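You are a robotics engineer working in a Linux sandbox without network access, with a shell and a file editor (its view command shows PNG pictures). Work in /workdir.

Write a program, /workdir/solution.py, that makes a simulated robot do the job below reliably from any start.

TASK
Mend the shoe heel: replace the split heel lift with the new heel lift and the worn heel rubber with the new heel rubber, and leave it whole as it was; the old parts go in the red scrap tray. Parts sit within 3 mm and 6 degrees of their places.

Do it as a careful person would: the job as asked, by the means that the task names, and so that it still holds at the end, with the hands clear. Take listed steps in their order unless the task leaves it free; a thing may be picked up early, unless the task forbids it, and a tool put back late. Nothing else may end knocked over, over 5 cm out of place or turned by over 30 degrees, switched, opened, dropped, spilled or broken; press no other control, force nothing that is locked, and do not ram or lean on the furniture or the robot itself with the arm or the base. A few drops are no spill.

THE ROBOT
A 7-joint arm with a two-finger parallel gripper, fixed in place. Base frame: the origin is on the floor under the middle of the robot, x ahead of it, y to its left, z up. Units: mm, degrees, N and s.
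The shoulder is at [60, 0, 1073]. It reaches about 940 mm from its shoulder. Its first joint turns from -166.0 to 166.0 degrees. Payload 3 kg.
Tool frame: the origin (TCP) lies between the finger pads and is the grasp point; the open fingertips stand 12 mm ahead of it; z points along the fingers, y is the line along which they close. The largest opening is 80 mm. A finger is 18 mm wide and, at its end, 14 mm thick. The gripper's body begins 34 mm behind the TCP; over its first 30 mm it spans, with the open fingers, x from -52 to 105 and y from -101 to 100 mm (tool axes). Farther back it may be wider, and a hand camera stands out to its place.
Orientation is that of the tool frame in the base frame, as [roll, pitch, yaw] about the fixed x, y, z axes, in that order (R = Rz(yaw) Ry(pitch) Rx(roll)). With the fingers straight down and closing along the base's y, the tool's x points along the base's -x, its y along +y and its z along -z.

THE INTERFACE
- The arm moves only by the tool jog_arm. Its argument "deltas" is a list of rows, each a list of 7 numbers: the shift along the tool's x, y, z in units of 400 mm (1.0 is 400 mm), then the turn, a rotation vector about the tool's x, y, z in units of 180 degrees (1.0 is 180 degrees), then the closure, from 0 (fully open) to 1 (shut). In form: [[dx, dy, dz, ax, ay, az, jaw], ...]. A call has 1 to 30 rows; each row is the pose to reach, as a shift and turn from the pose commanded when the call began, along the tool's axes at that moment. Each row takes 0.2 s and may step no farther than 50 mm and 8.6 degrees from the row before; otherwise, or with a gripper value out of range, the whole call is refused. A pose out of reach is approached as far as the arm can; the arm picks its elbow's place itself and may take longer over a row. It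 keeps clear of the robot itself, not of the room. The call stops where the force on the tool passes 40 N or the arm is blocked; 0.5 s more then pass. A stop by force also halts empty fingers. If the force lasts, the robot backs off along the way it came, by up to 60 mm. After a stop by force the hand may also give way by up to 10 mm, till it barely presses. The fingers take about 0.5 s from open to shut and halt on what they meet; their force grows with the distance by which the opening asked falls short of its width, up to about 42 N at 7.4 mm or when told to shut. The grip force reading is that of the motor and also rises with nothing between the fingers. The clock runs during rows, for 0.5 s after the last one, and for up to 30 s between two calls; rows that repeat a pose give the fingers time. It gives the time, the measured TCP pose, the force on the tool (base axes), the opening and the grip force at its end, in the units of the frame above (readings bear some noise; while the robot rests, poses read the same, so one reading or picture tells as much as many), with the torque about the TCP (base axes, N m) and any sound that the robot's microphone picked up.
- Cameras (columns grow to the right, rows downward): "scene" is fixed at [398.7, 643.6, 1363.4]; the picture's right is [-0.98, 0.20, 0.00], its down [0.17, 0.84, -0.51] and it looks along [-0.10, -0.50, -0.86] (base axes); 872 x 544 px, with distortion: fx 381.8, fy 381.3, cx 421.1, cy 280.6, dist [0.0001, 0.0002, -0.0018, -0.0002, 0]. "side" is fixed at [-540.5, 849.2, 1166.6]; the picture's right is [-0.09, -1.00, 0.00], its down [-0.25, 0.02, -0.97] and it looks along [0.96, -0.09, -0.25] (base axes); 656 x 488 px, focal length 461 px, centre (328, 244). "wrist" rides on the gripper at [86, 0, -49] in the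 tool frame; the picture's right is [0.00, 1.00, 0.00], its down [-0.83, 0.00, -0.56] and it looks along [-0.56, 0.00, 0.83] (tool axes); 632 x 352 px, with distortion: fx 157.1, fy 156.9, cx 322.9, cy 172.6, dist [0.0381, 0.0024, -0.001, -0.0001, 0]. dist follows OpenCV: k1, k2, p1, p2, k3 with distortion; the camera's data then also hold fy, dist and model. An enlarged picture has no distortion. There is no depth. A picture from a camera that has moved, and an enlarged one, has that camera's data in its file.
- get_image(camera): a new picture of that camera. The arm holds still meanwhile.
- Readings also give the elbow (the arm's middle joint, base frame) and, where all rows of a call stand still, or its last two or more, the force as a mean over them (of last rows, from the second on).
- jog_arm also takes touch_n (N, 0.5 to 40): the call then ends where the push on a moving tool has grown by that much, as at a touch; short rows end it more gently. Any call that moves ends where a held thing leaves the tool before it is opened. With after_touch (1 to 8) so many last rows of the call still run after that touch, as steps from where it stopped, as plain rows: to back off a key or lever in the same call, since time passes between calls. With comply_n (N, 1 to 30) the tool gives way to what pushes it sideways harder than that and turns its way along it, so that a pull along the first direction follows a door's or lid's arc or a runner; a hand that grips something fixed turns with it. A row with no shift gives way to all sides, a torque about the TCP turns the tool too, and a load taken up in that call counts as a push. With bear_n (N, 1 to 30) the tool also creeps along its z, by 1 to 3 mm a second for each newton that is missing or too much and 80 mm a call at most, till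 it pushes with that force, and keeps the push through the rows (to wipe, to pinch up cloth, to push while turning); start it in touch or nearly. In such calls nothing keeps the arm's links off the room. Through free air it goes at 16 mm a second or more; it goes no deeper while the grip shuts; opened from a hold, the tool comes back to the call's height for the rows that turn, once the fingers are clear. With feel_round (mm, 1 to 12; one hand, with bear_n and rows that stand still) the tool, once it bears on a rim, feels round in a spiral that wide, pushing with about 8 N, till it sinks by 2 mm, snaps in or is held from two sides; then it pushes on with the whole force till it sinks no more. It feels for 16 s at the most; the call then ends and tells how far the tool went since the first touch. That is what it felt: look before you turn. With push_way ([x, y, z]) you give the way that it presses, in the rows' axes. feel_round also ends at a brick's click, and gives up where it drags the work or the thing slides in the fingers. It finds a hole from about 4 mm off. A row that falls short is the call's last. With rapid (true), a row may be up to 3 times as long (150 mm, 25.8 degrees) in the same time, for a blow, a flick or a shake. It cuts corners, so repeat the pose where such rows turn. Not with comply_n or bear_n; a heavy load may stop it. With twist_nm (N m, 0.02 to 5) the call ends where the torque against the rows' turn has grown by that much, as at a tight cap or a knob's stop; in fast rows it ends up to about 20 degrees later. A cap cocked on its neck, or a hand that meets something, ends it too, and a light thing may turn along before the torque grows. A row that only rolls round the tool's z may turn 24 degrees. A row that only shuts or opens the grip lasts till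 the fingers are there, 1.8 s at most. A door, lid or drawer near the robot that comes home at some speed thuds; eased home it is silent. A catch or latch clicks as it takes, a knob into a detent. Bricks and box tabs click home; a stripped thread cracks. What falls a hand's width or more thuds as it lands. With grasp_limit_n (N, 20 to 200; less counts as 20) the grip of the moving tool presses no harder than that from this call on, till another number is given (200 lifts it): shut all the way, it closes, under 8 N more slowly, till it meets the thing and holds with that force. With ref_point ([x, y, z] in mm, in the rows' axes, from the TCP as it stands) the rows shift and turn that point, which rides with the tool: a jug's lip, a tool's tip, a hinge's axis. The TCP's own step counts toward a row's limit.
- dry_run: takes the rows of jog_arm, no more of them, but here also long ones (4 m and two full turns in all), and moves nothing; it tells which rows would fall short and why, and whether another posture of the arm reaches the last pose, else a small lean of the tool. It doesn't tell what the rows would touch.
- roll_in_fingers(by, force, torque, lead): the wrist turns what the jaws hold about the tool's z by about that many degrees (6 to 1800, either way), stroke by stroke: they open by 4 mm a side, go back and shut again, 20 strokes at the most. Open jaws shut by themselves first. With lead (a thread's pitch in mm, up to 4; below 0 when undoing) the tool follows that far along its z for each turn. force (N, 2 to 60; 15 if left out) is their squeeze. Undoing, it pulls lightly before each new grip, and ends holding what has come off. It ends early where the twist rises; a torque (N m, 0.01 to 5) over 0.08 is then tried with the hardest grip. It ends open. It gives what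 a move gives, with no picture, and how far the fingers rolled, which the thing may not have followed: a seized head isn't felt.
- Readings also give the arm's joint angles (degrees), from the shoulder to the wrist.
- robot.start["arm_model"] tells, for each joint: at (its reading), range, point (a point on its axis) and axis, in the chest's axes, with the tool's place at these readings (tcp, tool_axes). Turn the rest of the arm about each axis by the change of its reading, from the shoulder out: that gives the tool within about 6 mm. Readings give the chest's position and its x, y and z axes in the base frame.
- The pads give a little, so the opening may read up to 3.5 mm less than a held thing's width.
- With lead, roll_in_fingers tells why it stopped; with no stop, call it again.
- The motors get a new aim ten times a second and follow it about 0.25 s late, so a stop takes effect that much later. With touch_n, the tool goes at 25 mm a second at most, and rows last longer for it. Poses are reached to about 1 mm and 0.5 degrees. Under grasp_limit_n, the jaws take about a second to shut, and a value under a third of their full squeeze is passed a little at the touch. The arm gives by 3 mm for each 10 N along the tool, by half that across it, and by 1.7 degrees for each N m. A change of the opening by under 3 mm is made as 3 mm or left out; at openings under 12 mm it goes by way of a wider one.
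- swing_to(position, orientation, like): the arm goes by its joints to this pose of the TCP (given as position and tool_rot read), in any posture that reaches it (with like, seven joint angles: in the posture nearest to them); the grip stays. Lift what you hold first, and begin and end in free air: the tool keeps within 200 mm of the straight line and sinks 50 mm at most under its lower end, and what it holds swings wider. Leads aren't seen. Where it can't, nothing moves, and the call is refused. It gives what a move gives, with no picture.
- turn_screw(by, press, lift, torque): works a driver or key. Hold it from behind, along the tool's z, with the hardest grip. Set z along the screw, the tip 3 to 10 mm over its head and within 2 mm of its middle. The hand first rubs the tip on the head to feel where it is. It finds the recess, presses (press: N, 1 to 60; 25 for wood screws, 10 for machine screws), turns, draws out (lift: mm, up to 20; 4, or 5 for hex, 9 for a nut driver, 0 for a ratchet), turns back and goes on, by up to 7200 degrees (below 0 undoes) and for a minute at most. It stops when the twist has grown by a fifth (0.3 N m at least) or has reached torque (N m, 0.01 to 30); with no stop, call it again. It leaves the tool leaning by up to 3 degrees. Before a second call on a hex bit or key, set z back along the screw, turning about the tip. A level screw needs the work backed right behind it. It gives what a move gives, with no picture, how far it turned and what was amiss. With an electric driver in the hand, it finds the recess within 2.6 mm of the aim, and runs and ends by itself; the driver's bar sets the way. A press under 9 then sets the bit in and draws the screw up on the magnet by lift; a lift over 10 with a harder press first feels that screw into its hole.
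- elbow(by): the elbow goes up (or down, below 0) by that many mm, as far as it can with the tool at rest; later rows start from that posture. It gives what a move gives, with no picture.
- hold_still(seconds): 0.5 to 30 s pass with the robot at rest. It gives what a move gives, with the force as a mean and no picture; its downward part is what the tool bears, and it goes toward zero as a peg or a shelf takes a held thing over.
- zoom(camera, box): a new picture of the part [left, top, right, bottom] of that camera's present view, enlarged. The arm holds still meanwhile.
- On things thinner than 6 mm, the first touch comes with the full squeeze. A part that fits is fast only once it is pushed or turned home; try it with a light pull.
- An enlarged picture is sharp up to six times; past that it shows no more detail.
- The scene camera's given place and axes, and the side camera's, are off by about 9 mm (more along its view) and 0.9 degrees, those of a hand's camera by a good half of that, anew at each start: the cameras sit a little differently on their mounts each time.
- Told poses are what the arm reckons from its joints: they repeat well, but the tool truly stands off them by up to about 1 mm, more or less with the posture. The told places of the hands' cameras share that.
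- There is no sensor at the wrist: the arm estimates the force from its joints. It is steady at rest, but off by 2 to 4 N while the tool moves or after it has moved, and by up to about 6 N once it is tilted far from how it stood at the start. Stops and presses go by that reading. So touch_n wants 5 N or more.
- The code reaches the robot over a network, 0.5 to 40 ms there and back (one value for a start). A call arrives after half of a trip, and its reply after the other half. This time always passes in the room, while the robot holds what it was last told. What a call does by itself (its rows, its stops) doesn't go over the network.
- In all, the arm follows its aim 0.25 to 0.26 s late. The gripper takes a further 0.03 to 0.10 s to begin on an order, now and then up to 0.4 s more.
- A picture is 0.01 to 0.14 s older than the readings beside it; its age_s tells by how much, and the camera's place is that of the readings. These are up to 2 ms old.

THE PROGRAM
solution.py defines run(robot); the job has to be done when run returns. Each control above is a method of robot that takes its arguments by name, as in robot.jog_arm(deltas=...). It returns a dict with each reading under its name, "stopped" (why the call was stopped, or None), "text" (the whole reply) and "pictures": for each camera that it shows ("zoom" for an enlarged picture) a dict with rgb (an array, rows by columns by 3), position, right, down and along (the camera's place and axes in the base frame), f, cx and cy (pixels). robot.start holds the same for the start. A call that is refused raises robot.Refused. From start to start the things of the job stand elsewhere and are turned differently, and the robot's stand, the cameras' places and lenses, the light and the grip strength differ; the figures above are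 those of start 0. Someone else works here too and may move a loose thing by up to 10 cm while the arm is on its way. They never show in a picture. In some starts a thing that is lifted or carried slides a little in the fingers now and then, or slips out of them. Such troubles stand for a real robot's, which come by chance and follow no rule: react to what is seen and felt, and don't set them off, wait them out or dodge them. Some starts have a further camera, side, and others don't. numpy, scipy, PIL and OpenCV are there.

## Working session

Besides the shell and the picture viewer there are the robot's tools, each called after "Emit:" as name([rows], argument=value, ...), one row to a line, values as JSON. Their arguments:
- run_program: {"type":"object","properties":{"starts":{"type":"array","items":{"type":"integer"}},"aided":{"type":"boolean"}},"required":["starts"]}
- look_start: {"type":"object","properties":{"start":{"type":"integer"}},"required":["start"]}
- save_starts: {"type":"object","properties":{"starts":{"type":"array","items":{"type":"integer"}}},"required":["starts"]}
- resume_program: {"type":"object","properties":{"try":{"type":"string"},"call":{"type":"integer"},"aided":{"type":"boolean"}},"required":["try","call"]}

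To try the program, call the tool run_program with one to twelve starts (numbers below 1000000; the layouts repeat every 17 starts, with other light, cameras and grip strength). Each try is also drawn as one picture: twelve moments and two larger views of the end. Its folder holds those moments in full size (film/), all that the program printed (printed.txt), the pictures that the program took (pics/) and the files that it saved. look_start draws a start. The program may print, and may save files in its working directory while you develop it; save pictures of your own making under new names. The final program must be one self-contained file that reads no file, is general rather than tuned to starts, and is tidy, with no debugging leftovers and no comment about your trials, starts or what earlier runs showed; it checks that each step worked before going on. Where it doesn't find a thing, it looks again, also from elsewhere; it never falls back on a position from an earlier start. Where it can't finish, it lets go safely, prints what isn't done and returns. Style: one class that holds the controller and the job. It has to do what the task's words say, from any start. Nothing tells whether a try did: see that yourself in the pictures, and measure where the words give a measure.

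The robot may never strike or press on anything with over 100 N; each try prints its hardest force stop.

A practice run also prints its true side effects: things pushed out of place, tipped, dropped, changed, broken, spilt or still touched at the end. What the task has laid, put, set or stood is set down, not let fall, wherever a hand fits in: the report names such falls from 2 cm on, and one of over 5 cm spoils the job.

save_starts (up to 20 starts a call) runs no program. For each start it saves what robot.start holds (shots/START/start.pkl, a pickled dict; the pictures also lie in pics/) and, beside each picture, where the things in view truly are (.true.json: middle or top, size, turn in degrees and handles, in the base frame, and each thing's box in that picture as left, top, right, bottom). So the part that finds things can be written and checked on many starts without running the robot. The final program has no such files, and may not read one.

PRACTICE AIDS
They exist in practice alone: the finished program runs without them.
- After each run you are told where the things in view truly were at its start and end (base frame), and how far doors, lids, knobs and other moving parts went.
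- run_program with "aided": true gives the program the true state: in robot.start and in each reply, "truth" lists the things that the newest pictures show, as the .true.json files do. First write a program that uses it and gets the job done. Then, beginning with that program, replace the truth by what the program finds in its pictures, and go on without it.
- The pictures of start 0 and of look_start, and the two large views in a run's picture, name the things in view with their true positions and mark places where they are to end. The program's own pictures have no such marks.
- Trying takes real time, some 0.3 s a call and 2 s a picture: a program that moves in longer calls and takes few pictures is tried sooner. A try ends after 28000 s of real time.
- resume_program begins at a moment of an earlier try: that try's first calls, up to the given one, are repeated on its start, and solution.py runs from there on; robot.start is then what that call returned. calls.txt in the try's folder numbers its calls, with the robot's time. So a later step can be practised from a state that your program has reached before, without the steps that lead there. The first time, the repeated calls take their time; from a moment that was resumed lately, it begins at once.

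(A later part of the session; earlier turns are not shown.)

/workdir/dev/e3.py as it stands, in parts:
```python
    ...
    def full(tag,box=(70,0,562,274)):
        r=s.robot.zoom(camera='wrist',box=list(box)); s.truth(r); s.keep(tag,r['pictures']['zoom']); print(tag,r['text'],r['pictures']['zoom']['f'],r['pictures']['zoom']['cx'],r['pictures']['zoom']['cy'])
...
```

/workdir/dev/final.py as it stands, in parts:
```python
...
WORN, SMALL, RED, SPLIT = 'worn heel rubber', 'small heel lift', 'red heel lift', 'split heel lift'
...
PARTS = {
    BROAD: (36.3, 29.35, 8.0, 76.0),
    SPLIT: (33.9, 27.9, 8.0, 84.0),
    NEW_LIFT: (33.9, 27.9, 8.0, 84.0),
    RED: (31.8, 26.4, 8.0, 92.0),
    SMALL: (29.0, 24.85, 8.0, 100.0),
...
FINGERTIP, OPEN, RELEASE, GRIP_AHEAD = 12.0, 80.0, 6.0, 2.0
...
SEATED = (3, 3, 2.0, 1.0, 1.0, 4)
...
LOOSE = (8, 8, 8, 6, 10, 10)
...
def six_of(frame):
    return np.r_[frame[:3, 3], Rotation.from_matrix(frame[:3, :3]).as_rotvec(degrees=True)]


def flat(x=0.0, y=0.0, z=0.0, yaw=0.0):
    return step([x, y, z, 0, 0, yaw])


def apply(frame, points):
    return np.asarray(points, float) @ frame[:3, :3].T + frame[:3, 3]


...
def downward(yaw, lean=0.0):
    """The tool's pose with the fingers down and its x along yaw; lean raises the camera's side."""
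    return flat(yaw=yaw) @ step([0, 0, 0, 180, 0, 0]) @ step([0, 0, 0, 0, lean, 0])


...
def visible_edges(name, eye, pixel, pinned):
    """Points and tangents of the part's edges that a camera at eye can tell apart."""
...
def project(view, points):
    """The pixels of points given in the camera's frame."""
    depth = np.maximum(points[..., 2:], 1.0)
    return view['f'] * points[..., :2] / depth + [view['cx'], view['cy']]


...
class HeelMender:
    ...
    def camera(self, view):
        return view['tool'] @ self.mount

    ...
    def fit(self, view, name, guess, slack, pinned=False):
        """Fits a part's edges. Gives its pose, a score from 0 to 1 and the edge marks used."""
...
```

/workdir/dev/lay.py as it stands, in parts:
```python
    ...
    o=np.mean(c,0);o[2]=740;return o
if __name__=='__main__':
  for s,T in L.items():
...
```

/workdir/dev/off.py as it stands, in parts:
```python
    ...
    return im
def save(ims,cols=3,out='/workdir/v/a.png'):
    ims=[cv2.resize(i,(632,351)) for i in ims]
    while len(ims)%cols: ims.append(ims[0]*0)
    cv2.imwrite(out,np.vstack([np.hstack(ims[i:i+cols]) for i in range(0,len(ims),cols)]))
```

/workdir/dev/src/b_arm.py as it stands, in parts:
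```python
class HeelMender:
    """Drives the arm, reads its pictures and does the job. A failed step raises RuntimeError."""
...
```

```bash
cd /workdir/runs/006_start6 && tail -c +15000 log.txt | cut -c1-170 | head -150
```

```text
p0.0 r-0.1) F [0.9, 0.8, -0.1] w 74.0 
     #104 t195 n7 (-56.3 -104.7 84.3 y-139.6 p0.0 r-0.1) F [-0.1, -0.8, -1.7] w 74.0 
     truth
   spot v24 new heel lift (-54.6 -103.9 0.9 y-139.7 p0.0 r-0.0) -> [(-55.1 -103.4 0.3 y-139.8 p-0.1 r0.0) 1.00] 0.1s
     #106 t198 n12 t=10.0 (-56.4 -104.4 26.8 y-139.5 p0.0 r-0.1) F [1.0, -0.9, -0.8] w 74.0 
     #107 t200 n6 t=10.0 (-56.9 -104.0 14.4 y-140.1 p0.0 r-0.1) F [-0.2, 0.4, 0.7] w 74.0 
     #108 t201 n3 (-57.0 -104.0 14.4 y-140.1 p0.0 r-0.1) F [-0.3, 0.6, 1.0] w 54.8 
     #109 t204 n9 (-56.4 -105.2 85.3 y-139.6 p0.0 r0.1) F [-0.3, 0.9, -2.7] w 54.8 
   CHECK_LOAD 
      truth new lift (-52.2 -101.2 75.2 y-139.1 p0.0 r0.0)
    fit v25 new heel lift (-54.4 -104.7 71.3 y-139.3 p-0.1 r-0.2) -> [(-54.2 -103.7 70.8 y-139.4 p-0.1 r-0.0) 0.78] 0.0s
    load [-0.6, 0.2, -0.5, 0.1, 0.0, 0.2]
    #111 t208 n20 (-44.8 -21.8 164.9 y-29.8 p0.0 r-0.0) F [-0.4, -0.2, -0.2] w 54.8 
    #112 t210 n7 (-41.7 0.3 165.0 y0.1 p0.1 r0.1) F [0.3, 0.0, -0.3] w 54.8 
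    truth new lift (-49.2 0.6 154.2 y-0.1 p0.0 r0.0)
  fit v26 broad heel lift (0.0 0.0 76.0 y0.0 p0.0 r0.0) -> [(0.5 -0.1 76.4 y-0.1 p0.3 r-0.3) 0.76] 0.0s
    #114 t211 n3 (2.9 -0.2 155.4 y-0.3 p0.1 r0.1) F [1.3, 1.1, -0.3] w 54.8 
    #115 t213 n5 (3.1 -0.0 141.5 y-0.3 p0.2 r0.1) F [1.7, 0.8, 0.0] w 54.8 
  CHECK_LOAD 
     truth new lift (-3.9 0.5 131.2 y-0.1 p0.0 r0.0)
   fit v27 new heel lift (0.5 0.1 127.0 y-0.2 p0.1 r-0.1) -> [(0.5 0.1 127.0 y-0.2 p0.2 r-0.3) 0.80] 0.0s
   load [-0.5, 0.2, -0.5, -0.1, -0.0, 0.1]
    #117 t214 n3 (3.1 -0.1 134.1 y-0.3 p-0.1 r-0.2) F [0.0, -0.2, -0.6] w 54.8 
    #118 t215 n3 (2.7 -0.4 130.0 y0.2 p-0.1 r-0.2) F [-0.1, -0.1, -1.3] w 54.8 
    #119 t217 n7 t=10.0 (2.6 -0.4 123.7 y-0.3 p0.1 r0.1) F [1.8, 3.5, 0.5] w 54.8 
    #120 t220 n14 t=12.0 (2.6 -0.4 98.3 y-0.3 p0.1 r0.1) F [1.3, 3.3, 2.0] w 54.8 
    #121 t222 n3 (2.7 -0.2 98.3 y-0.3 p0.1 r0.2) F [1.2, 0.6, -1.4] w 68.6 
    #122 t224 n6 (3.3 -1.2 149.6 y-0.4 p0.1 r0.2) F [0.7, 0.6, -1.8] w 68.6 
   #123 t225 n4 (-41.6 -0.2 165.0 y0.1 p0.1 r0.2) F [1.2, 1.0, -0.8] w 68.6 
   truth new lift (-4.6 -0.2 88.2 y-0.1 p0.0 r0.0)
 fit v28 new heel lift (0.0 0.0 84.0 y0.0 p0.0 r0.0) -> [(1.2 -0.2 84.7 y-0.0 p0.9 r-0.7) 0.96] 0.0s
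MAKE_HANDY new heel rubber
REFIT red heel lift
 PUT_ON red heel lift
  PICK_UP red heel lift
   plan_grasp red heel lift (-270.0 -70.0 0.0 y0.0 p0.0 r0.0) -> [(-268.0 -70.0 84.0 y0.0 p0.0 r0.0) (-268.0 -70.0 14.0 y0.0 p0.0 r0.0) 70.80] 0.1s
     #125 t226 n3 (-41.6 -0.2 165.1 y0.1 p0.1 r0.2) F [1.3, 1.1, -0.9] w 71.8 
     #126 t229 n10 (-268.1 -70.2 83.7 y-0.0 p0.0 r-0.1) F [0.4, 1.2, -0.5] w 71.8 
     truth
   spot v29 red heel lift (-270.0 -70.0 0.0 y0.0 p0.0 r0.0) -> [(-269.5 -70.7 -0.2 y0.4 p0.1 r-0.0) 1.00] 0.1s
     #128 t232 n12 t=10.0 (-267.6 -71.0 26.1 y0.5 p0.0 r-0.1) F [0.8, 0.0, -1.1] w 71.8 
     #129 t234 n7 t=10.0 (-267.1 -70.7 13.9 y0.5 p0.0 r-0.1) F [0.7, 2.0, 1.2] w 71.8 
     #130 t236 n3 (-267.1 -70.7 13.9 y0.5 p0.0 r-0.1) F [0.2, 1.9, 1.4] w 51.6 
     #131 t238 n9 (-267.8 -69.8 84.4 y-0.0 p0.0 r-0.1) F [0.3, 0.6, -1.2] w 51.6 
   CHECK_LOAD 
      truth red lift (-274.2 -69.6 74.2 y-0.1 p0.0 r0.0)
    fit v30 red heel lift (-269.7 -69.8 70.2 y-0.0 p0.1 r-0.1) -> [(-270.6 -69.6 70.0 y0.1 p0.3 r-0.1) 0.97] 0.0s
    load [-1.2, 0.2, -0.4, -0.1, -0.3, 0.0]
    #133 t240 n10 (-41.6 -0.1 165.1 y-0.0 p-0.1 r-0.1) F [0.1, 0.6, -0.8] w 51.6 
    truth red lift (-48.5 -0.1 155.2 y-0.1 p0.0 r0.0)
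  fit v31 new heel lift (0.0 0.0 84.0 y0.0 p0.0 r0.0) -> [(0.8 -0.3 84.6 y-0.0 p0.9 r-0.7) 0.93] 0.0s
    #135 t242 n3 (4.1 -0.4 155.1 y-0.0 p-0.1 r-0.0) F [0.1, 1.7, -0.3] w 51.6 
    #136 t243 n5 (4.4 -0.5 140.2 y-0.0 p-0.1 r-0.1) F [1.4, 0.2, -0.8] w 51.6 
  CHECK_LOAD 
     truth red lift (-2.5 -0.9 130.2 y-0.1 p0.0 r0.0)
   fit v32 red heel lift (1.1 -0.4 125.9 y0.0 p0.2 r-0.1) -> [(1.1 -0.4 125.9 y-0.0 p0.3 r-0.2) 0.91] 0.0s
   load [-1.2, 0.2, -0.4, -0.2, -0.4, -0.0]
    #138 t244 n3 (3.6 -0.5 134.6 y-0.0 p-0.8 r-0.2) F [0.5, 0.2, -0.6] w 51.6 
    #139 t245 n3 (4.6 -0.1 129.3 y-0.0 p-0.3 r-0.1) F [0.9, 0.8, -1.5] w 51.6 
    #140 t247 n7 t=10.0 (3.2 -0.4 124.0 y-0.0 p-0.4 r-0.2) F [0.3, 2.9, -0.5] w 51.6 
    #141 t250 n10 t=12.0 (3.2 -0.6 106.2 y-0.0 p-0.3 r-0.2) F [1.4, 1.1, 2.0] w 51.6 
    #142 t251 n3 (4.5 -1.0 105.3 y-0.0 p-0.3 r-0.2) F [0.3, -0.5, -1.0] w 65.6 
    #143 t253 n5 (4.2 -1.0 150.6 y-0.0 p-0.4 r-0.1) F [-0.5, 1.9, -1.8] w 65.6 
   #144 t254 n4 (-42.5 -0.6 165.3 y-0.0 p-0.3 r-0.2) F [0.9, 0.3, -1.1] w 65.6 
   truth red lift (-3.2 -0.2 96.2 y-0.1 p0.0 r0.0)
 fit v33 red heel lift (0.0 0.0 92.0 y0.0 p0.0 r0.0) -> [(0.9 -0.2 92.5 y-0.0 p1.1 r-1.0) 0.88] 0.0s
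REFIT small heel lift
 PUT_ON small heel lift
  PICK_UP small heel lift
   plan_grasp small heel lift (-165.0 -70.0 0.0 y0.0 p0.0 r0.0) -> [(-163.0 -70.0 84.0 y0.0 p0.0 r0.0) (-163.0 -70.0 14.0 y0.0 p0.0 r0.0) 67.70] 0.1s
     #146 t255 n3 (-42.5 -0.6 165.3 y-0.0 p-0.4 r-0.2) F [0.4, 0.5, -1.2] w 68.6 
     #147 t257 n7 (-162.8 -70.8 84.2 y0.2 p0.1 r0.1) F [0.1, 0.8, -0.4] w 68.6 
     truth
   spot v34 small heel lift (-165.0 -70.0 0.0 y0.0 p0.0 r0.0) -> [(-163.6 -71.4 0.3 y-0.1 p0.0 r-0.0) 1.00] 0.1s
     #149 t260 n12 t=10.0 (-161.5 -71.7 25.9 y0.2 p0.1 r0.1) F [-1.4, -0.1, 0.1] w 68.6 
     #150 t262 n6 t=10.0 (-161.4 -70.8 14.1 y0.2 p0.1 r0.1) F [1.6, 0.5, -0.3] w 68.6 
     #151 t264 n3 (-161.3 -70.8 14.1 y0.2 p0.1 r0.1) F [1.8, 0.6, -0.5] w 48.6 
     #152 t266 n9 (-162.0 -70.5 84.1 y0.2 p0.1 r0.2) F [1.0, -1.0, -1.4] w 48.6 
   CHECK_LOAD 
      truth small lift (-167.4 -70.5 74.2 y-0.1 p0.0 r0.0)
    fit v35 small heel lift (-164.2 -71.3 70.1 y-0.1 p0.0 r-0.2) -> [(-165.1 -70.5 69.8 y0.1 p0.1 r-0.3) 0.92] 0.0s
    load [-1.2, 0.2, -0.1, -0.0, -0.0, -0.0]
    #154 t268 n7 (-41.9 -0.2 165.0 y-0.1 p0.0 r-0.1) F [1.2, -0.3, -1.3] w 48.6 
    truth small lift (-47.1 -0.1 155.2 y-0.1 p0.0 r0.0)
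  fit v36 red heel lift (0.0 0.0 92.0 y0.0 p0.0 r0.0) -> [(0.7 -0.2 92.2 y-0.0 p1.1 r-1.0) 0.82] 0.0s
    #156 t269 n3 (4.4 -1.2 155.4 y-0.1 p-0.1 r-0.2) F [-1.2, 0.8, 0.2] w 48.6 
    #157 t271 n5 (3.9 -1.2 140.9 y-0.1 p-0.1 r-0.1) F [1.2, -0.6, -0.5] w 48.6 
  CHECK_LOAD 
     truth small lift (-1.1 -0.9 131.2 y-0.1 p0.0 r0.0)
   fit v37 small heel lift (0.8 -1.1 126.6 y-0.1 p-0.0 r0.0) -> [(0.8 -1.2 126.6 y-0.1 p0.1 r0.1) 0.92] 0.0s
   load [-1.2, 0.2, -0.1, -0.0, -0.1, 0.0]
    #159 t272 n3 (4.0 -0.2 133.9 y-0.1 p-0.1 r-0.1) F [2.2, 0.5, -0.7] w 48.6 
    #160 t273 n3 (4.1 0.2 129.7 y0.4 p-0.1 r-0.2) F [1.2, 0.5, 0.2] w 48.6 
    #161 t275 n7 t=10.0 (3.3 -0.4 123.0 y-0.0 p0.1 r0.1) F [1.9, 4.1, 0.5] w 48.6 
    #162 t277 n6 t=12.0 (3.4 -0.4 114.4 y-0.1 p-0.2 r0.2) F [1.1, 2.4, 2.8] w 48.6 
    #163 t278 n3 (4.8 -0.7 112.6 y-0.1 p-0.2 r0.2) F [0.2, -0.1, 0.5] w 62.6 
    #164 t279 n4 (4.1 -0.7 150.5 y-0.0 p-0.2 r0.3) F [1.7, -0.7, -1.6] w 62.6 
   #165 t280 n4 (-42.0 0.4 165.5 y-0.1 p-0.2 r0.2) F [1.7, -0.7, -0.6] w 62.6 
   truth small lift (-1.8 -0.2 104.2 y-0.1 p0.0 r0.0)
 fit v38 small heel lift (0.0 0.0 100.0 y0.0 p0.0 r0.0) -> [(1.0 -0.4 100.8 y0.0 p0.5 r-1.2) 0.93] 0.0s
REFIT new heel rubber
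 PUT_ON new heel rubber
  PICK_UP new heel rubber
   plan_grasp new heel rubber (-228.4 27.1 -0.4 y-119.3 p0.0 r0.0) -> [(-229.4 25.3 83.6 y-119.3 p0.0 r-0.0) (-229.4 25.3 13.6 y-119.3 p0.0 r-0.0) 64.60] 0.1s
     #167 t282 n3 (-42.6 -0.1 165.3 y-0.1 p-0.0 r0.1) F [0.7, -0.2, -0.8] w 65.6 
     #168 t286 n18 (-229.4 24.9 83.4 y-119.0 p0.0 r-0.2) F [1.1, -0.3, -1.1] w 65.6 
     truth
   spot v39 new heel rubber (-228.4 27.1 -0.4 y-119.3 p0.0 r0.0) -> [(-228.7 28.1 0.0 y-119.4 p0.1 r0.0) 1.00] 0.1s
     #170 t289 n12 t=10.0 (-229.9 26.3 25.9 y-119.5 p0.0 r-0.2) F [0.3, 1.6, -1.4] w 65.6 
     #171 t291 n7 t=10.0 (-229.9 26.1 13.4 y-119.5 p0.0 r-0.2) F [0.6, 1.1, 0.3] w 65.6 
     #172 t292 n3 (-229.9 26.1 13.4 y-119.5 p0.0 r-0.2) F [0.9, 1.3, 0.8] w 44.3 
     #173 t295 n9 (-228.9 25.5 83.6 y-119.5 p0.1 r-0.3) F [0.6, 0.6, -2.1] w 44.3 
   CHECK_LOAD 
      truth new rubber (-228.0 28.6 75.2 y-119.1 p0.0 r0.0)
    fit v40 new heel rubber (-227.8 27.4 70.1 y-119.3 p0.2 r0.1) -> [(-226.2 29.7 68.2 y-119.3 p-1.3 r0.1) 0.86] 0.0s
    load [-3.1, 0.2, -1.1, -0.2, 1.3, 0.3]
    #175 t299 n18 (-41.5 0.4 164.5 y-0.2 p-0.1 r-0.1) F [-0.2, 1.3, -0.8] w 44.3 
    truth new rubber (-45.6 -0.1 156.2 y-0.1 p0.0 r0.0)
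  fit v41 small heel lift (0.0 0.0 100.0 y0.0 p0.0 r0.0) -> [(1.1 -0.3 100.6 y0.1 p0.4 r-1.2) 0.93] 0.0s
    #177 t300 n3 (6.1 -0.5 155.9 y-0.1 p1.1 r-0.1) F [1.6, 0.4, -1.4] w 44.3 
    #178 t302 n5 (6.2 -0.6 141.9 y-0.1 p1.2 r0.0) F [0.4, 0.9, -0.4] w 44.3 
  CHECK_LOAD 
     truth new rubber (2.4 -0.2 133.2 y-0.1 p0.0 r0.0)tilt1
   fit v42 new heel rubber (1.5 -0.1 126.5 y0.2 p-0.2 r-0.2) -> [(1.5 -0.1 126.5 y0.2 p-0.2 r-0.2) 0.90] 0.0s
   load [-3.2, 0.2, -1.1, -0.2, 1.4, 0.3]
    #180 t303 n3 (5.8 -0.9 135.1 y-0.1 p1.6 r-0.3) F [1.5, 1.0, -0.4] w 45.9 
    #181 t304 n3 (5.1 -0.7 130.1 y-0.1 p1.6 r-0.3) F [0.8, 0.2, -0.1] w 46.2 
    #182 t306 n7 t=10.0 (6.3 -0.0 126.1 y-0.4 p0.9 r-0.1) F [-0.8, -1.7, 5.2] w 46.2 
    #183 t307 n2 t=12.0 (6.3 -0.0 126.1 y-0.3 p0.8 r-0.7) F [-2.1, -2.8, 12.0] w 46.2 
    #184 t310 n11 b=30 (6.3 0.3 125.8 y-0.3 p1.0 r-0.7) F [-3.4, -6.7, 27.4] w 46.2 
    #185 t312 n3 (5.5 1.0 125.6 y-0.3 p1.0 r-0.7) F [0.3, 1.3, -0.1] w 60.2 
    #186 t313 n3 (6.9 -0.3 143.0 y-0.3 p1.3 r-0.3) F [0.2, -0.8, -0.9] w 60.2 
   #187 t315 n7 (-42.1 -0.4 165.3 y-0.1 p-0.2 r0.1) F [-0.5, 0.3, -2.0] w 60.2 
   truth new rubber (1.7 1.9 117.2 y-0.1 p0.0 r0.0)tilt12
 fit v43 new heel rubber (0.0 0.0 108.0 y0.0 p0.0 r0.0) -> [(0.3 0.7 108.4 y-2.2 p-0.1 r-0.2) 0.69] 0.0s
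PRESS_HOME 
 FEEL_TOP 0 4
    #189 t317 n3 (-42.1 -0.4 165.3 y-0.1 p-0.2 r0.1) F [-0.3, 0.5, -1.5] w 0.0 
    #190 t319 n5 (0.4 0.3 138.1 y-0.1 p-0.3 r0.1) F [-0.2, 2.2, -0.8] w 0.0 
    #191 t320 n8 t=9 (0.0 -0.1 133.9 y-0.1 p-0.2 r0.1) F [0.6, 0.0, -0.4] w 0.0 stopped in row 4: the force on the tool changed by as much as was asked; the commanded pos
    #192 t321 n1 (0.2 -0.4 138.7 y0.5 p0.2 r-0.2) F [-0.8, -1.2, -1.9] w 0.0 
    #193 t323 n20 t=9 (0.0 0.3 133.8 y0.4 p0.2 r-0.1) F [0.2, -0.5, 0.0] w 0.0 stopped in row 9: the force on the tool changed by as much as was asked; the commanded pose
   #194 t326 n11 b=30 (-0.1 0.6 133.7 y0.5 p0.2 r-0.3) F [-3.9, -9.1, 29.8] w 0.0 
   #195 t327 n4 (-0.4 0.5 156.0 y0.4 p0.2 r-0.2) F [-0.1, -0.4, -2.0] w 0.0 
   #196 t329 n3 (-0.5 0.3 155.8 y0.1 p0.2 r-0.1) F [0.0, -0.6, -2.1] w 79.9 
 !! the new heel rubber is not home
BACK_OFF 
   #197 t330 n3 (0.0 0.2 179.2 y0.7 p0.2 r-0.2) F [1.5, -0.3, -1.0] w 79.9 
   #198 t331 n3 (0.1 0.3 179.1 y0.7 p0.2 r-0.2) F [1.6, -0.2, -0.8] w 79.9 
PRESS_HOME 
```

```bash
cd /workdir/dev && cat > vw.py <<'E'
import sys,pickle,glob
exec(open('/workdir/dev/final.py').read())
def load(run):
    d=sorted(glob.glob(f'/workdir/runs/{run}*'))[0]; return pickle.load(open(d+'/views.pkl','rb'))
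def draw(v,gain=1.0,marks=True,fits=None):
    im=np.clip(255*(v['raw'][:,:,::-1]/255.)**(1/gain),0,255).astype(np.uint8).copy()
    if not marks: return im
    fits=v.get('fits',[]) if fits is None else fits
    best={}
    for f in fits:
        if f[0] not in best or f[2]>best[f[0]][2]: best[f[0]]=f
    y=14
    cv2.putText(im,'v%d'%v['id'],(2,y),0,0.5,(0,255,255),1)
    for name,P,score,mount,pinned,_ in best.values():
        M=inv(v['tool']@mount)@P
        pts,_=visible_edges(name,inv(M)[:3,3],norm(M[:3,3])/v['f'],pinned)
        for q in project(v,apply(M,pts)): cv2.circle(im,(int(q[0]*16),int(q[1]*16)),12,(0,255,0),-1,cv2.LINE_AA,4)
        y+=16;cv2.putText(im,'%s %.2f'%(name,score),(2,y),0,0.45,(0,255,255),1)
    for corners,P,score,mount in v.get('polys',[]):
        q=project(v,apply(inv(v['tool']@mount)@P,np.insert(np.asarray(corners,float),2,0,axis=1)))
        cv2.polylines(im,[np.clip(q,-3000,3000).astype(np.int32)],True,(255,255,0),1)
    return im
def sheet(ims,cols=3,size=440,out='/workdir/v/a.png'):
    res=[]
    for i in ims:
        s=size/max(i.shape[:2]);j=cv2.resize(i,None,fx=s,fy=s,interpolation=cv2.INTER_AREA if s<1 else cv2.INTER_CUBIC);res.append(j)
    H=max(j.shape[0] for j in res)
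    res=[cv2.copyMakeBorder(j,0,H-j.shape[0],0,size-j.shape[1],0) for j in res]
    cols=min(cols,len(res))
    while len(res)%cols: res.append(res[0]*0)
    cv2.imwrite(out,np.vstack([np.hstack(res[i:i+cols]) for i in range(0,len(res),cols)]))
if __name__=='__main__':
    V=load(sys.argv[1]);ids=[int(a) for a in sys.argv[2].split(',')]
    gain=float(sys.argv[3]) if len(sys.argv)>3 else 1;cols=int(sys.argv[4]) if len(sys.argv)>4 else 3
    sheet([draw(V[i],gain) for i in ids],cols,1320//cols)
E
python3 vw.py 006 39,40,42,41,43,12 1.6
```

```text
(no output)
```

View /workdir/v/a.png

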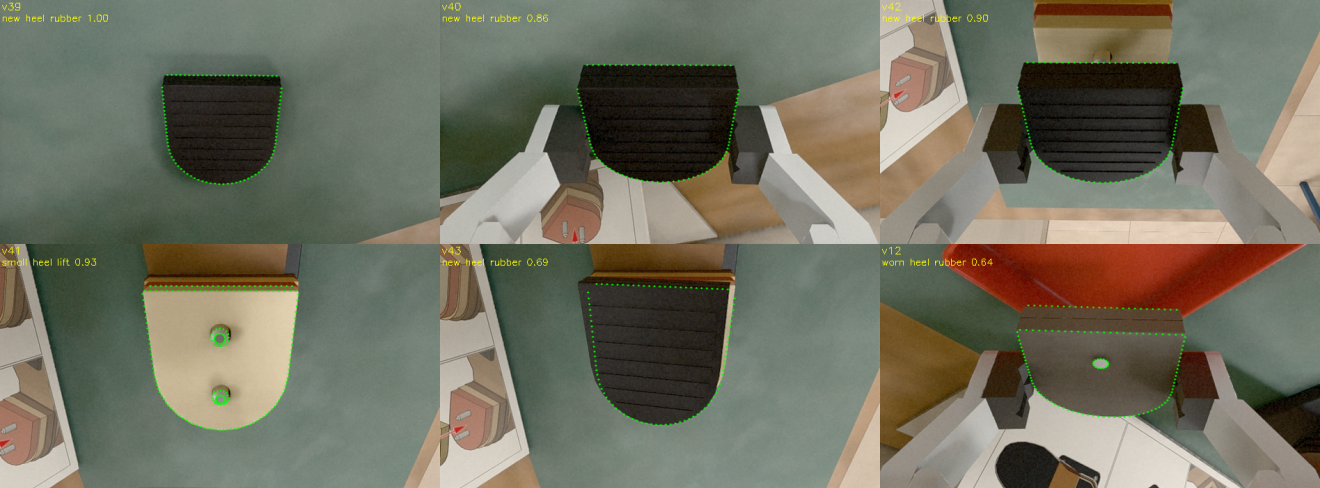

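```bash
cd /workdir/runs/006_start6 && ls . pics | head -30; sed -n '168,186p' calls.txt | cut -c1-220; cd ../../dev; python3 - <<'E'
from vw import *
V=load('006')
v=V[40]; print(v['raw'].shape,v['f'])
f=v['fits'][0]
dr=[(f[0],v['tool']@v['load'],0.5,f[3],False,None)]
a=draw(v,2.2,fits=dr);b=draw(V[42],2.2,marks=False)
sheet([a[40:330,130:500],b[40:330,130:500]],2,700)
E
```

```text
.:
calls.txt
film
film.png
log.txt
pics
printed.txt
solution.py
views.pkl

pics:
000_scene.json
000_scene.png
000_side.json
000_side.png
000_wrist.json
000_wrist.png
001_zoom.json
001_zoom.png
002_zoom.json
002_zoom.png
004_zoom.json
004_zoom.png
007_zoom.json
007_zoom.png
009_zoom.json
009_zoom.png
012_zoom.json
012_zoom.png
014_zoom.json
168 285.9 s jog_arm
169 285.9 s zoom
170 289.0 s jog_arm
171 290.9 s jog_arm
172 292.4 s jog_arm
173 294.7 s jog_arm
174 294.8 s zoom
175 298.9 s jog_arm
176 298.9 s zoom
177 300.1 s jog_arm
178 301.6 s jog_arm
179 301.6 s zoom
180 302.8 s jog_arm
181 303.9 s jog_arm
182 305.9 s jog_arm
183 306.9 s jog_arm
184 309.6 s jog_arm
185 311.8 s jog_arm
186 312.9 s jog_arm
(351, 632, 3) 433.2
```

View /workdir/v/a.png

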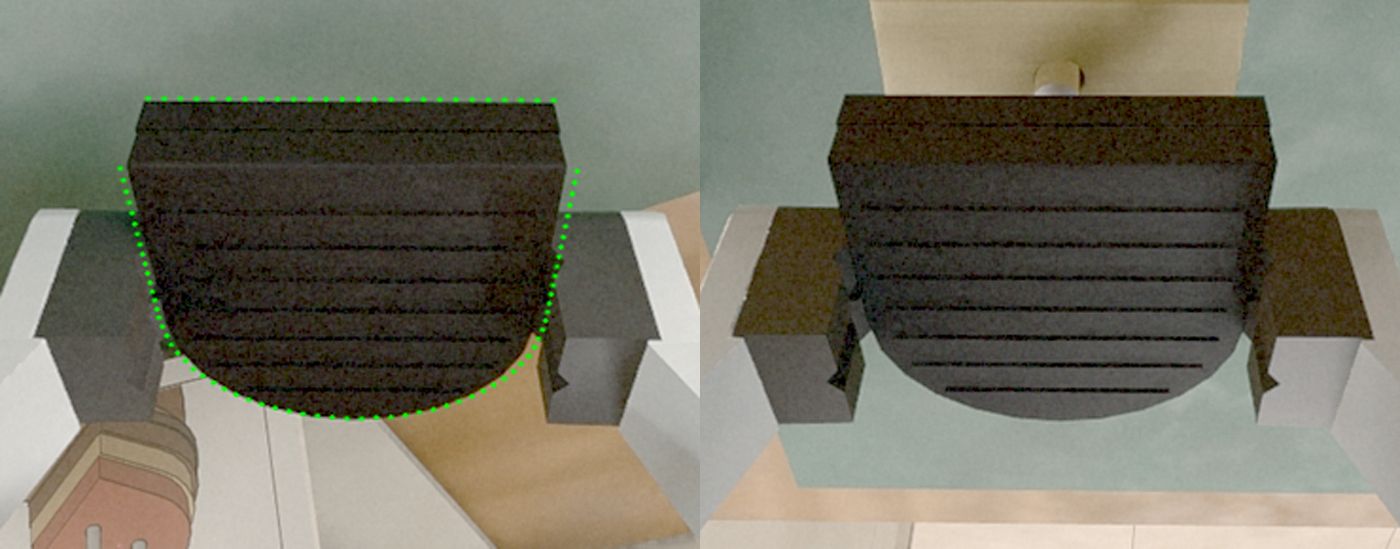

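```bash
cd /workdir/dev && cat > t8.py <<'E'
from vw import *
np.set_printoptions(precision=2,suppress=True,linewidth=170)
V=load('006')
m=HeelMender.__new__(HeelMender)
def prep(v):
    v['rgb']=cv2.GaussianBlur(v['raw'].astype(np.float32),(0,0),0.8);f=v['fits'][0];m.mount=f[3];m.mat_tint=f[5];m.heel=v['heel'];return f[0]
for i in (10,14,17,20,26,28,31,33,36,38,41,43):
    v=V[i];n=prep(v);seat=m.heel@flat(z=PARTS[n][3])
    out=[]
    for sl in (SEATED,(3,3,.05,.02,.02,4)):
        P,s,mk=m.fit(v,n,seat,sl,True);out+=[six_of(inv(seat)@P),round(s,2)]
    print(i,n[:6],*out)
for i in (40,42):
    v=dict(V[i]);n=prep(v);T=v['tool'];
    for s in (1,.97,.959,.95):
        v['tool']=T@np.diag([1,1/s,1,1]);P,sc,_=m.fit(v,n,T@V[40]['load'],LOOSE)
        print(i,s,six_of(flat(GRIP_AHEAD, 0, FINGERTIP + 2) @ downward(0) @inv(T)@P),sc)
print(six_of(flat(GRIP_AHEAD, 0, FINGERTIP + 2) @ downward(0) @V[40]['load']))
v=V[38];prep(v);seat=m.heel@flat(z=100);P,s,_=m.fit(v,SMALL,seat,(3,3,.05,.02,.02,4),True)
a=draw(v,1.3,fits=[(SMALL,P,s,m.mount,True,0)]);b=draw(v,1.3,False)
sheet([a[40:350,150:480],b[40:350,150:480]],2,700)
E
python3 t8.py
```

```text
10 worn h [ 0.38  0.2   0.28 -0.16 -0.29 -0.03] 1.0 [ 0.27  0.23  0.01 -0.   -0.   -0.05] 1.0
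14 small  [ 0.43  0.09  0.61 -0.09 -0.13  0.06] 0.97 [ 0.24  0.12  0.04 -0.    0.    0.08] 0.98
17 red he [ 0.49  0.14  0.19 -0.34 -0.62  0.  ] 0.9 [ 0.35  0.19  0.   -0.   -0.   -0.01] 0.88
20 split  [ 0.48 -0.03  1.13 -0.32  0.    0.02] 0.96 [ 0.24  0.16  0.04  0.   -0.   -0.02] 0.74
26 broad  [ 0.5  -0.08  0.44 -0.29 -0.33 -0.13] 0.76 [ 0.25  0.02  0.02 -0.   -0.   -0.16] 0.71
28 new he [ 1.22 -0.16  0.73 -0.73 -0.91 -0.04] 0.96 [ 0.96 -0.13  0.03 -0.   -0.   -0.16] 0.77
31 new he [ 0.84 -0.29  0.63 -0.7  -0.88 -0.05] 0.93 [ 0.62 -0.28  0.02 -0.   -0.   -0.14] 0.75
33 red he [ 0.89 -0.19  0.51 -0.96 -1.13 -0.02] 0.88 [ 0.68 -0.13  0.01 -0.   -0.   -0.07] 0.73
36 red he [ 0.74 -0.22  0.19 -1.   -1.12 -0.02] 0.82 [ 0.59 -0.15 -0.01 -0.   -0.   -0.19] 0.68
38 small  [ 0.96 -0.35  0.83 -1.23 -0.52  0.04] 0.93 [ 0.71 -0.32  0.04 -0.    0.   -0.02] 0.8
41 small  [ 1.08 -0.33  0.64 -1.21 -0.36  0.09] 0.93 [ 0.89 -0.29  0.03 -0.    0.   -0.05] 0.81
43 new he [ 0.34  0.65  0.43 -0.24  0.06 -2.21] 0.69 [ 0.23  0.63  0.01 -0.    0.   -2.25] 0.63
40 1 [-3.15  0.23 -1.12 -0.17  1.35  0.26] 0.8558090975944032
40 0.97 [-1.14  0.19  0.32 -0.13  0.14  0.2 ] 0.8469855354187336
40 0.959 [-0.41  0.17  0.85 -0.13 -0.3   0.17] 0.8493186755383269
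40 0.95 [ 0.21  0.16  1.3  -0.13 -0.66  0.16] 0.8403737938150446
42 1 [-3.14  0.23 -1.12 -0.2   1.4   0.28] 0.9039552700012289
42 0.97 [-1.14  0.18  0.32 -0.17  0.19  0.24] 0.9229103713593584
42 0.959 [-0.4   0.15  0.86 -0.17 -0.27  0.23] 0.9147578325677426
42 0.95 [ 0.22  0.14  1.3  -0.15 -0.63  0.23] 0.9148936170212766
[-0.31 -0.05  0.7  -0.17 -0.14  0.18]
```

View /workdir/v/a.png

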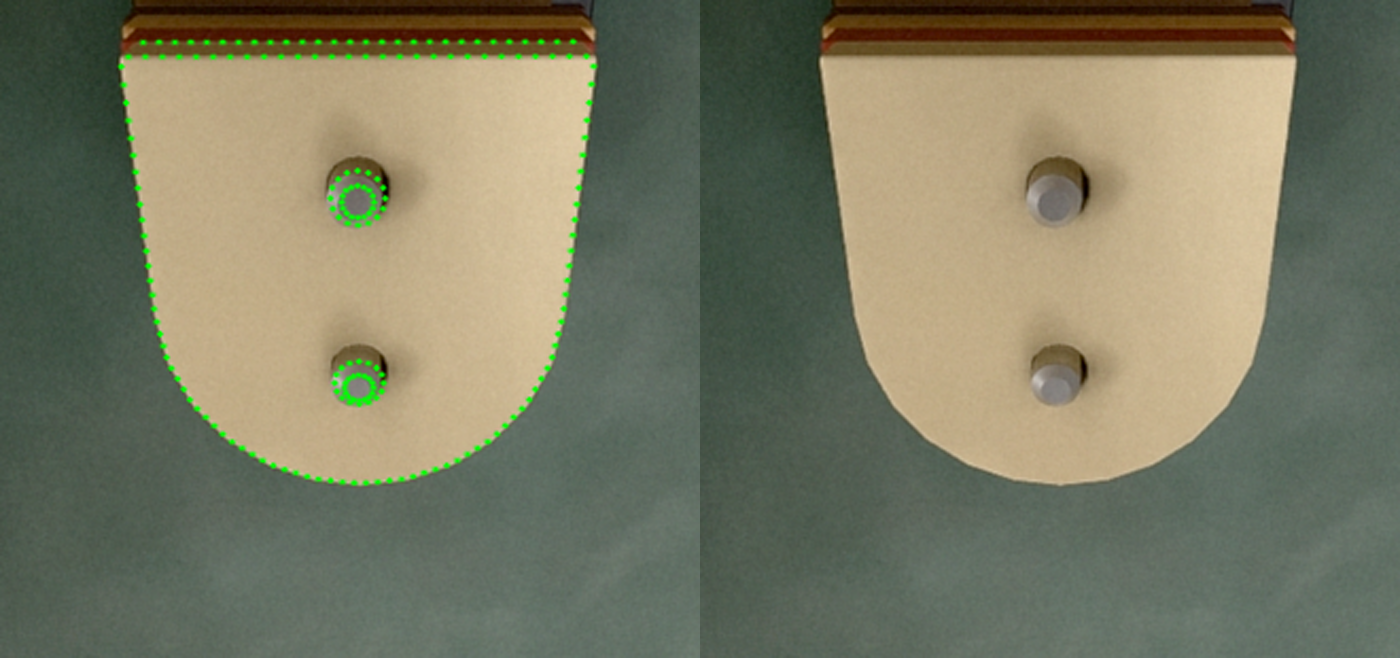

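```bash
cd /workdir/dev && cat > t9.py <<'E'
import vw
from vw import *
np.set_printoptions(precision=2,suppress=True,linewidth=170)
V=load(sys.argv[1])
m=HeelMender.__new__(HeelMender)
def prep(v):
    v['rgb']=cv2.GaussianBlur(v['raw'].astype(np.float32),(0,0),0.8);f=v['fits'][0];m.mount=f[3];m.mat_tint=f[5];m.heel=v['heel'];return f[0]
def pins_edges(name,eye,pixel,pinned):
    turn=np.radians(np.arange(0,360,15));ring=np.c_[np.cos(turn),np.sin(turn)]
    e=np.vstack([np.c_[r*ring+[x,0],np.full(len(ring),z-PARTS[name][3]),ring] for x in (11.5,-11.5) for r,z in R])
    return e[:, :3], np.c_[-e[:, 4], e[:, 3], np.zeros(len(e))]
ims=[]
for v in V:
    if not v.get('fits') or not v['fits'][0][4] or 'rubber' in v['fits'][0][0]: continue
    n=prep(v);seat=m.heel@flat(z=PARTS[n][3]);out=[]
    vw.visible_edges=pins_edges
    for R in ([(3.0,111.55)],[(1.76,112.8),(3.0,111.55)]):
        P,s,mk=m.fit(v,n,seat,(1,1,.01,.01,.01,.5),True);out+=[six_of(inv(seat)@P)[[0,1,5]],round(s,2)]
    print(v['id'],n[:6],*out)
    q=project(v,apply(inv(m.camera(v))@m.heel,[0,0,112])).astype(int)
    ims.append(draw(v,1.3,fits=[(n,P,s,m.mount,True,0)])[max(0,q[1]-110):q[1]+80,q[0]-45:q[0]+45])
sheet(ims,10,380);im=cv2.imread('/workdir/v/a.png');cv2.imwrite('/workdir/v/a.png',np.hstack([im[:380,i*380:i*380+180] for i in range(min(8,len(ims)))]))
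E
python3 t9.py 006
```

```text
14 small  [0.16 0.13 0.02] 0.98 [ 0.14  0.14 -0.01] 0.91
17 red he [ 0.21  0.28 -0.02] 0.91 [ 0.19  0.28 -0.04] 0.81
20 split  [0.01 0.17 0.05] 0.89 [0.   0.16 0.01] 0.93
26 broad  [ 0.14  0.12 -0.02] 0.84 [ 0.13  0.11 -0.06] 0.81
28 new he [0.41 0.23 0.03] 0.98 [0.4  0.23 0.04] 0.9
31 new he [0.1  0.09 0.03] 0.98 [0.08 0.09 0.02] 0.84
33 red he [ 0.2   0.22 -0.01] 0.92 [ 0.17  0.21 -0.02] 0.83
36 red he [ 0.17  0.19 -0.01] 0.85 [0.14 0.17 0.02] 0.76
38 small  [ 0.32  0.08 -0.01] 0.96 [0.31 0.08 0.02] 0.9
41 small  [0.49 0.11 0.05] 0.88 [0.49 0.11 0.03] 0.94
```

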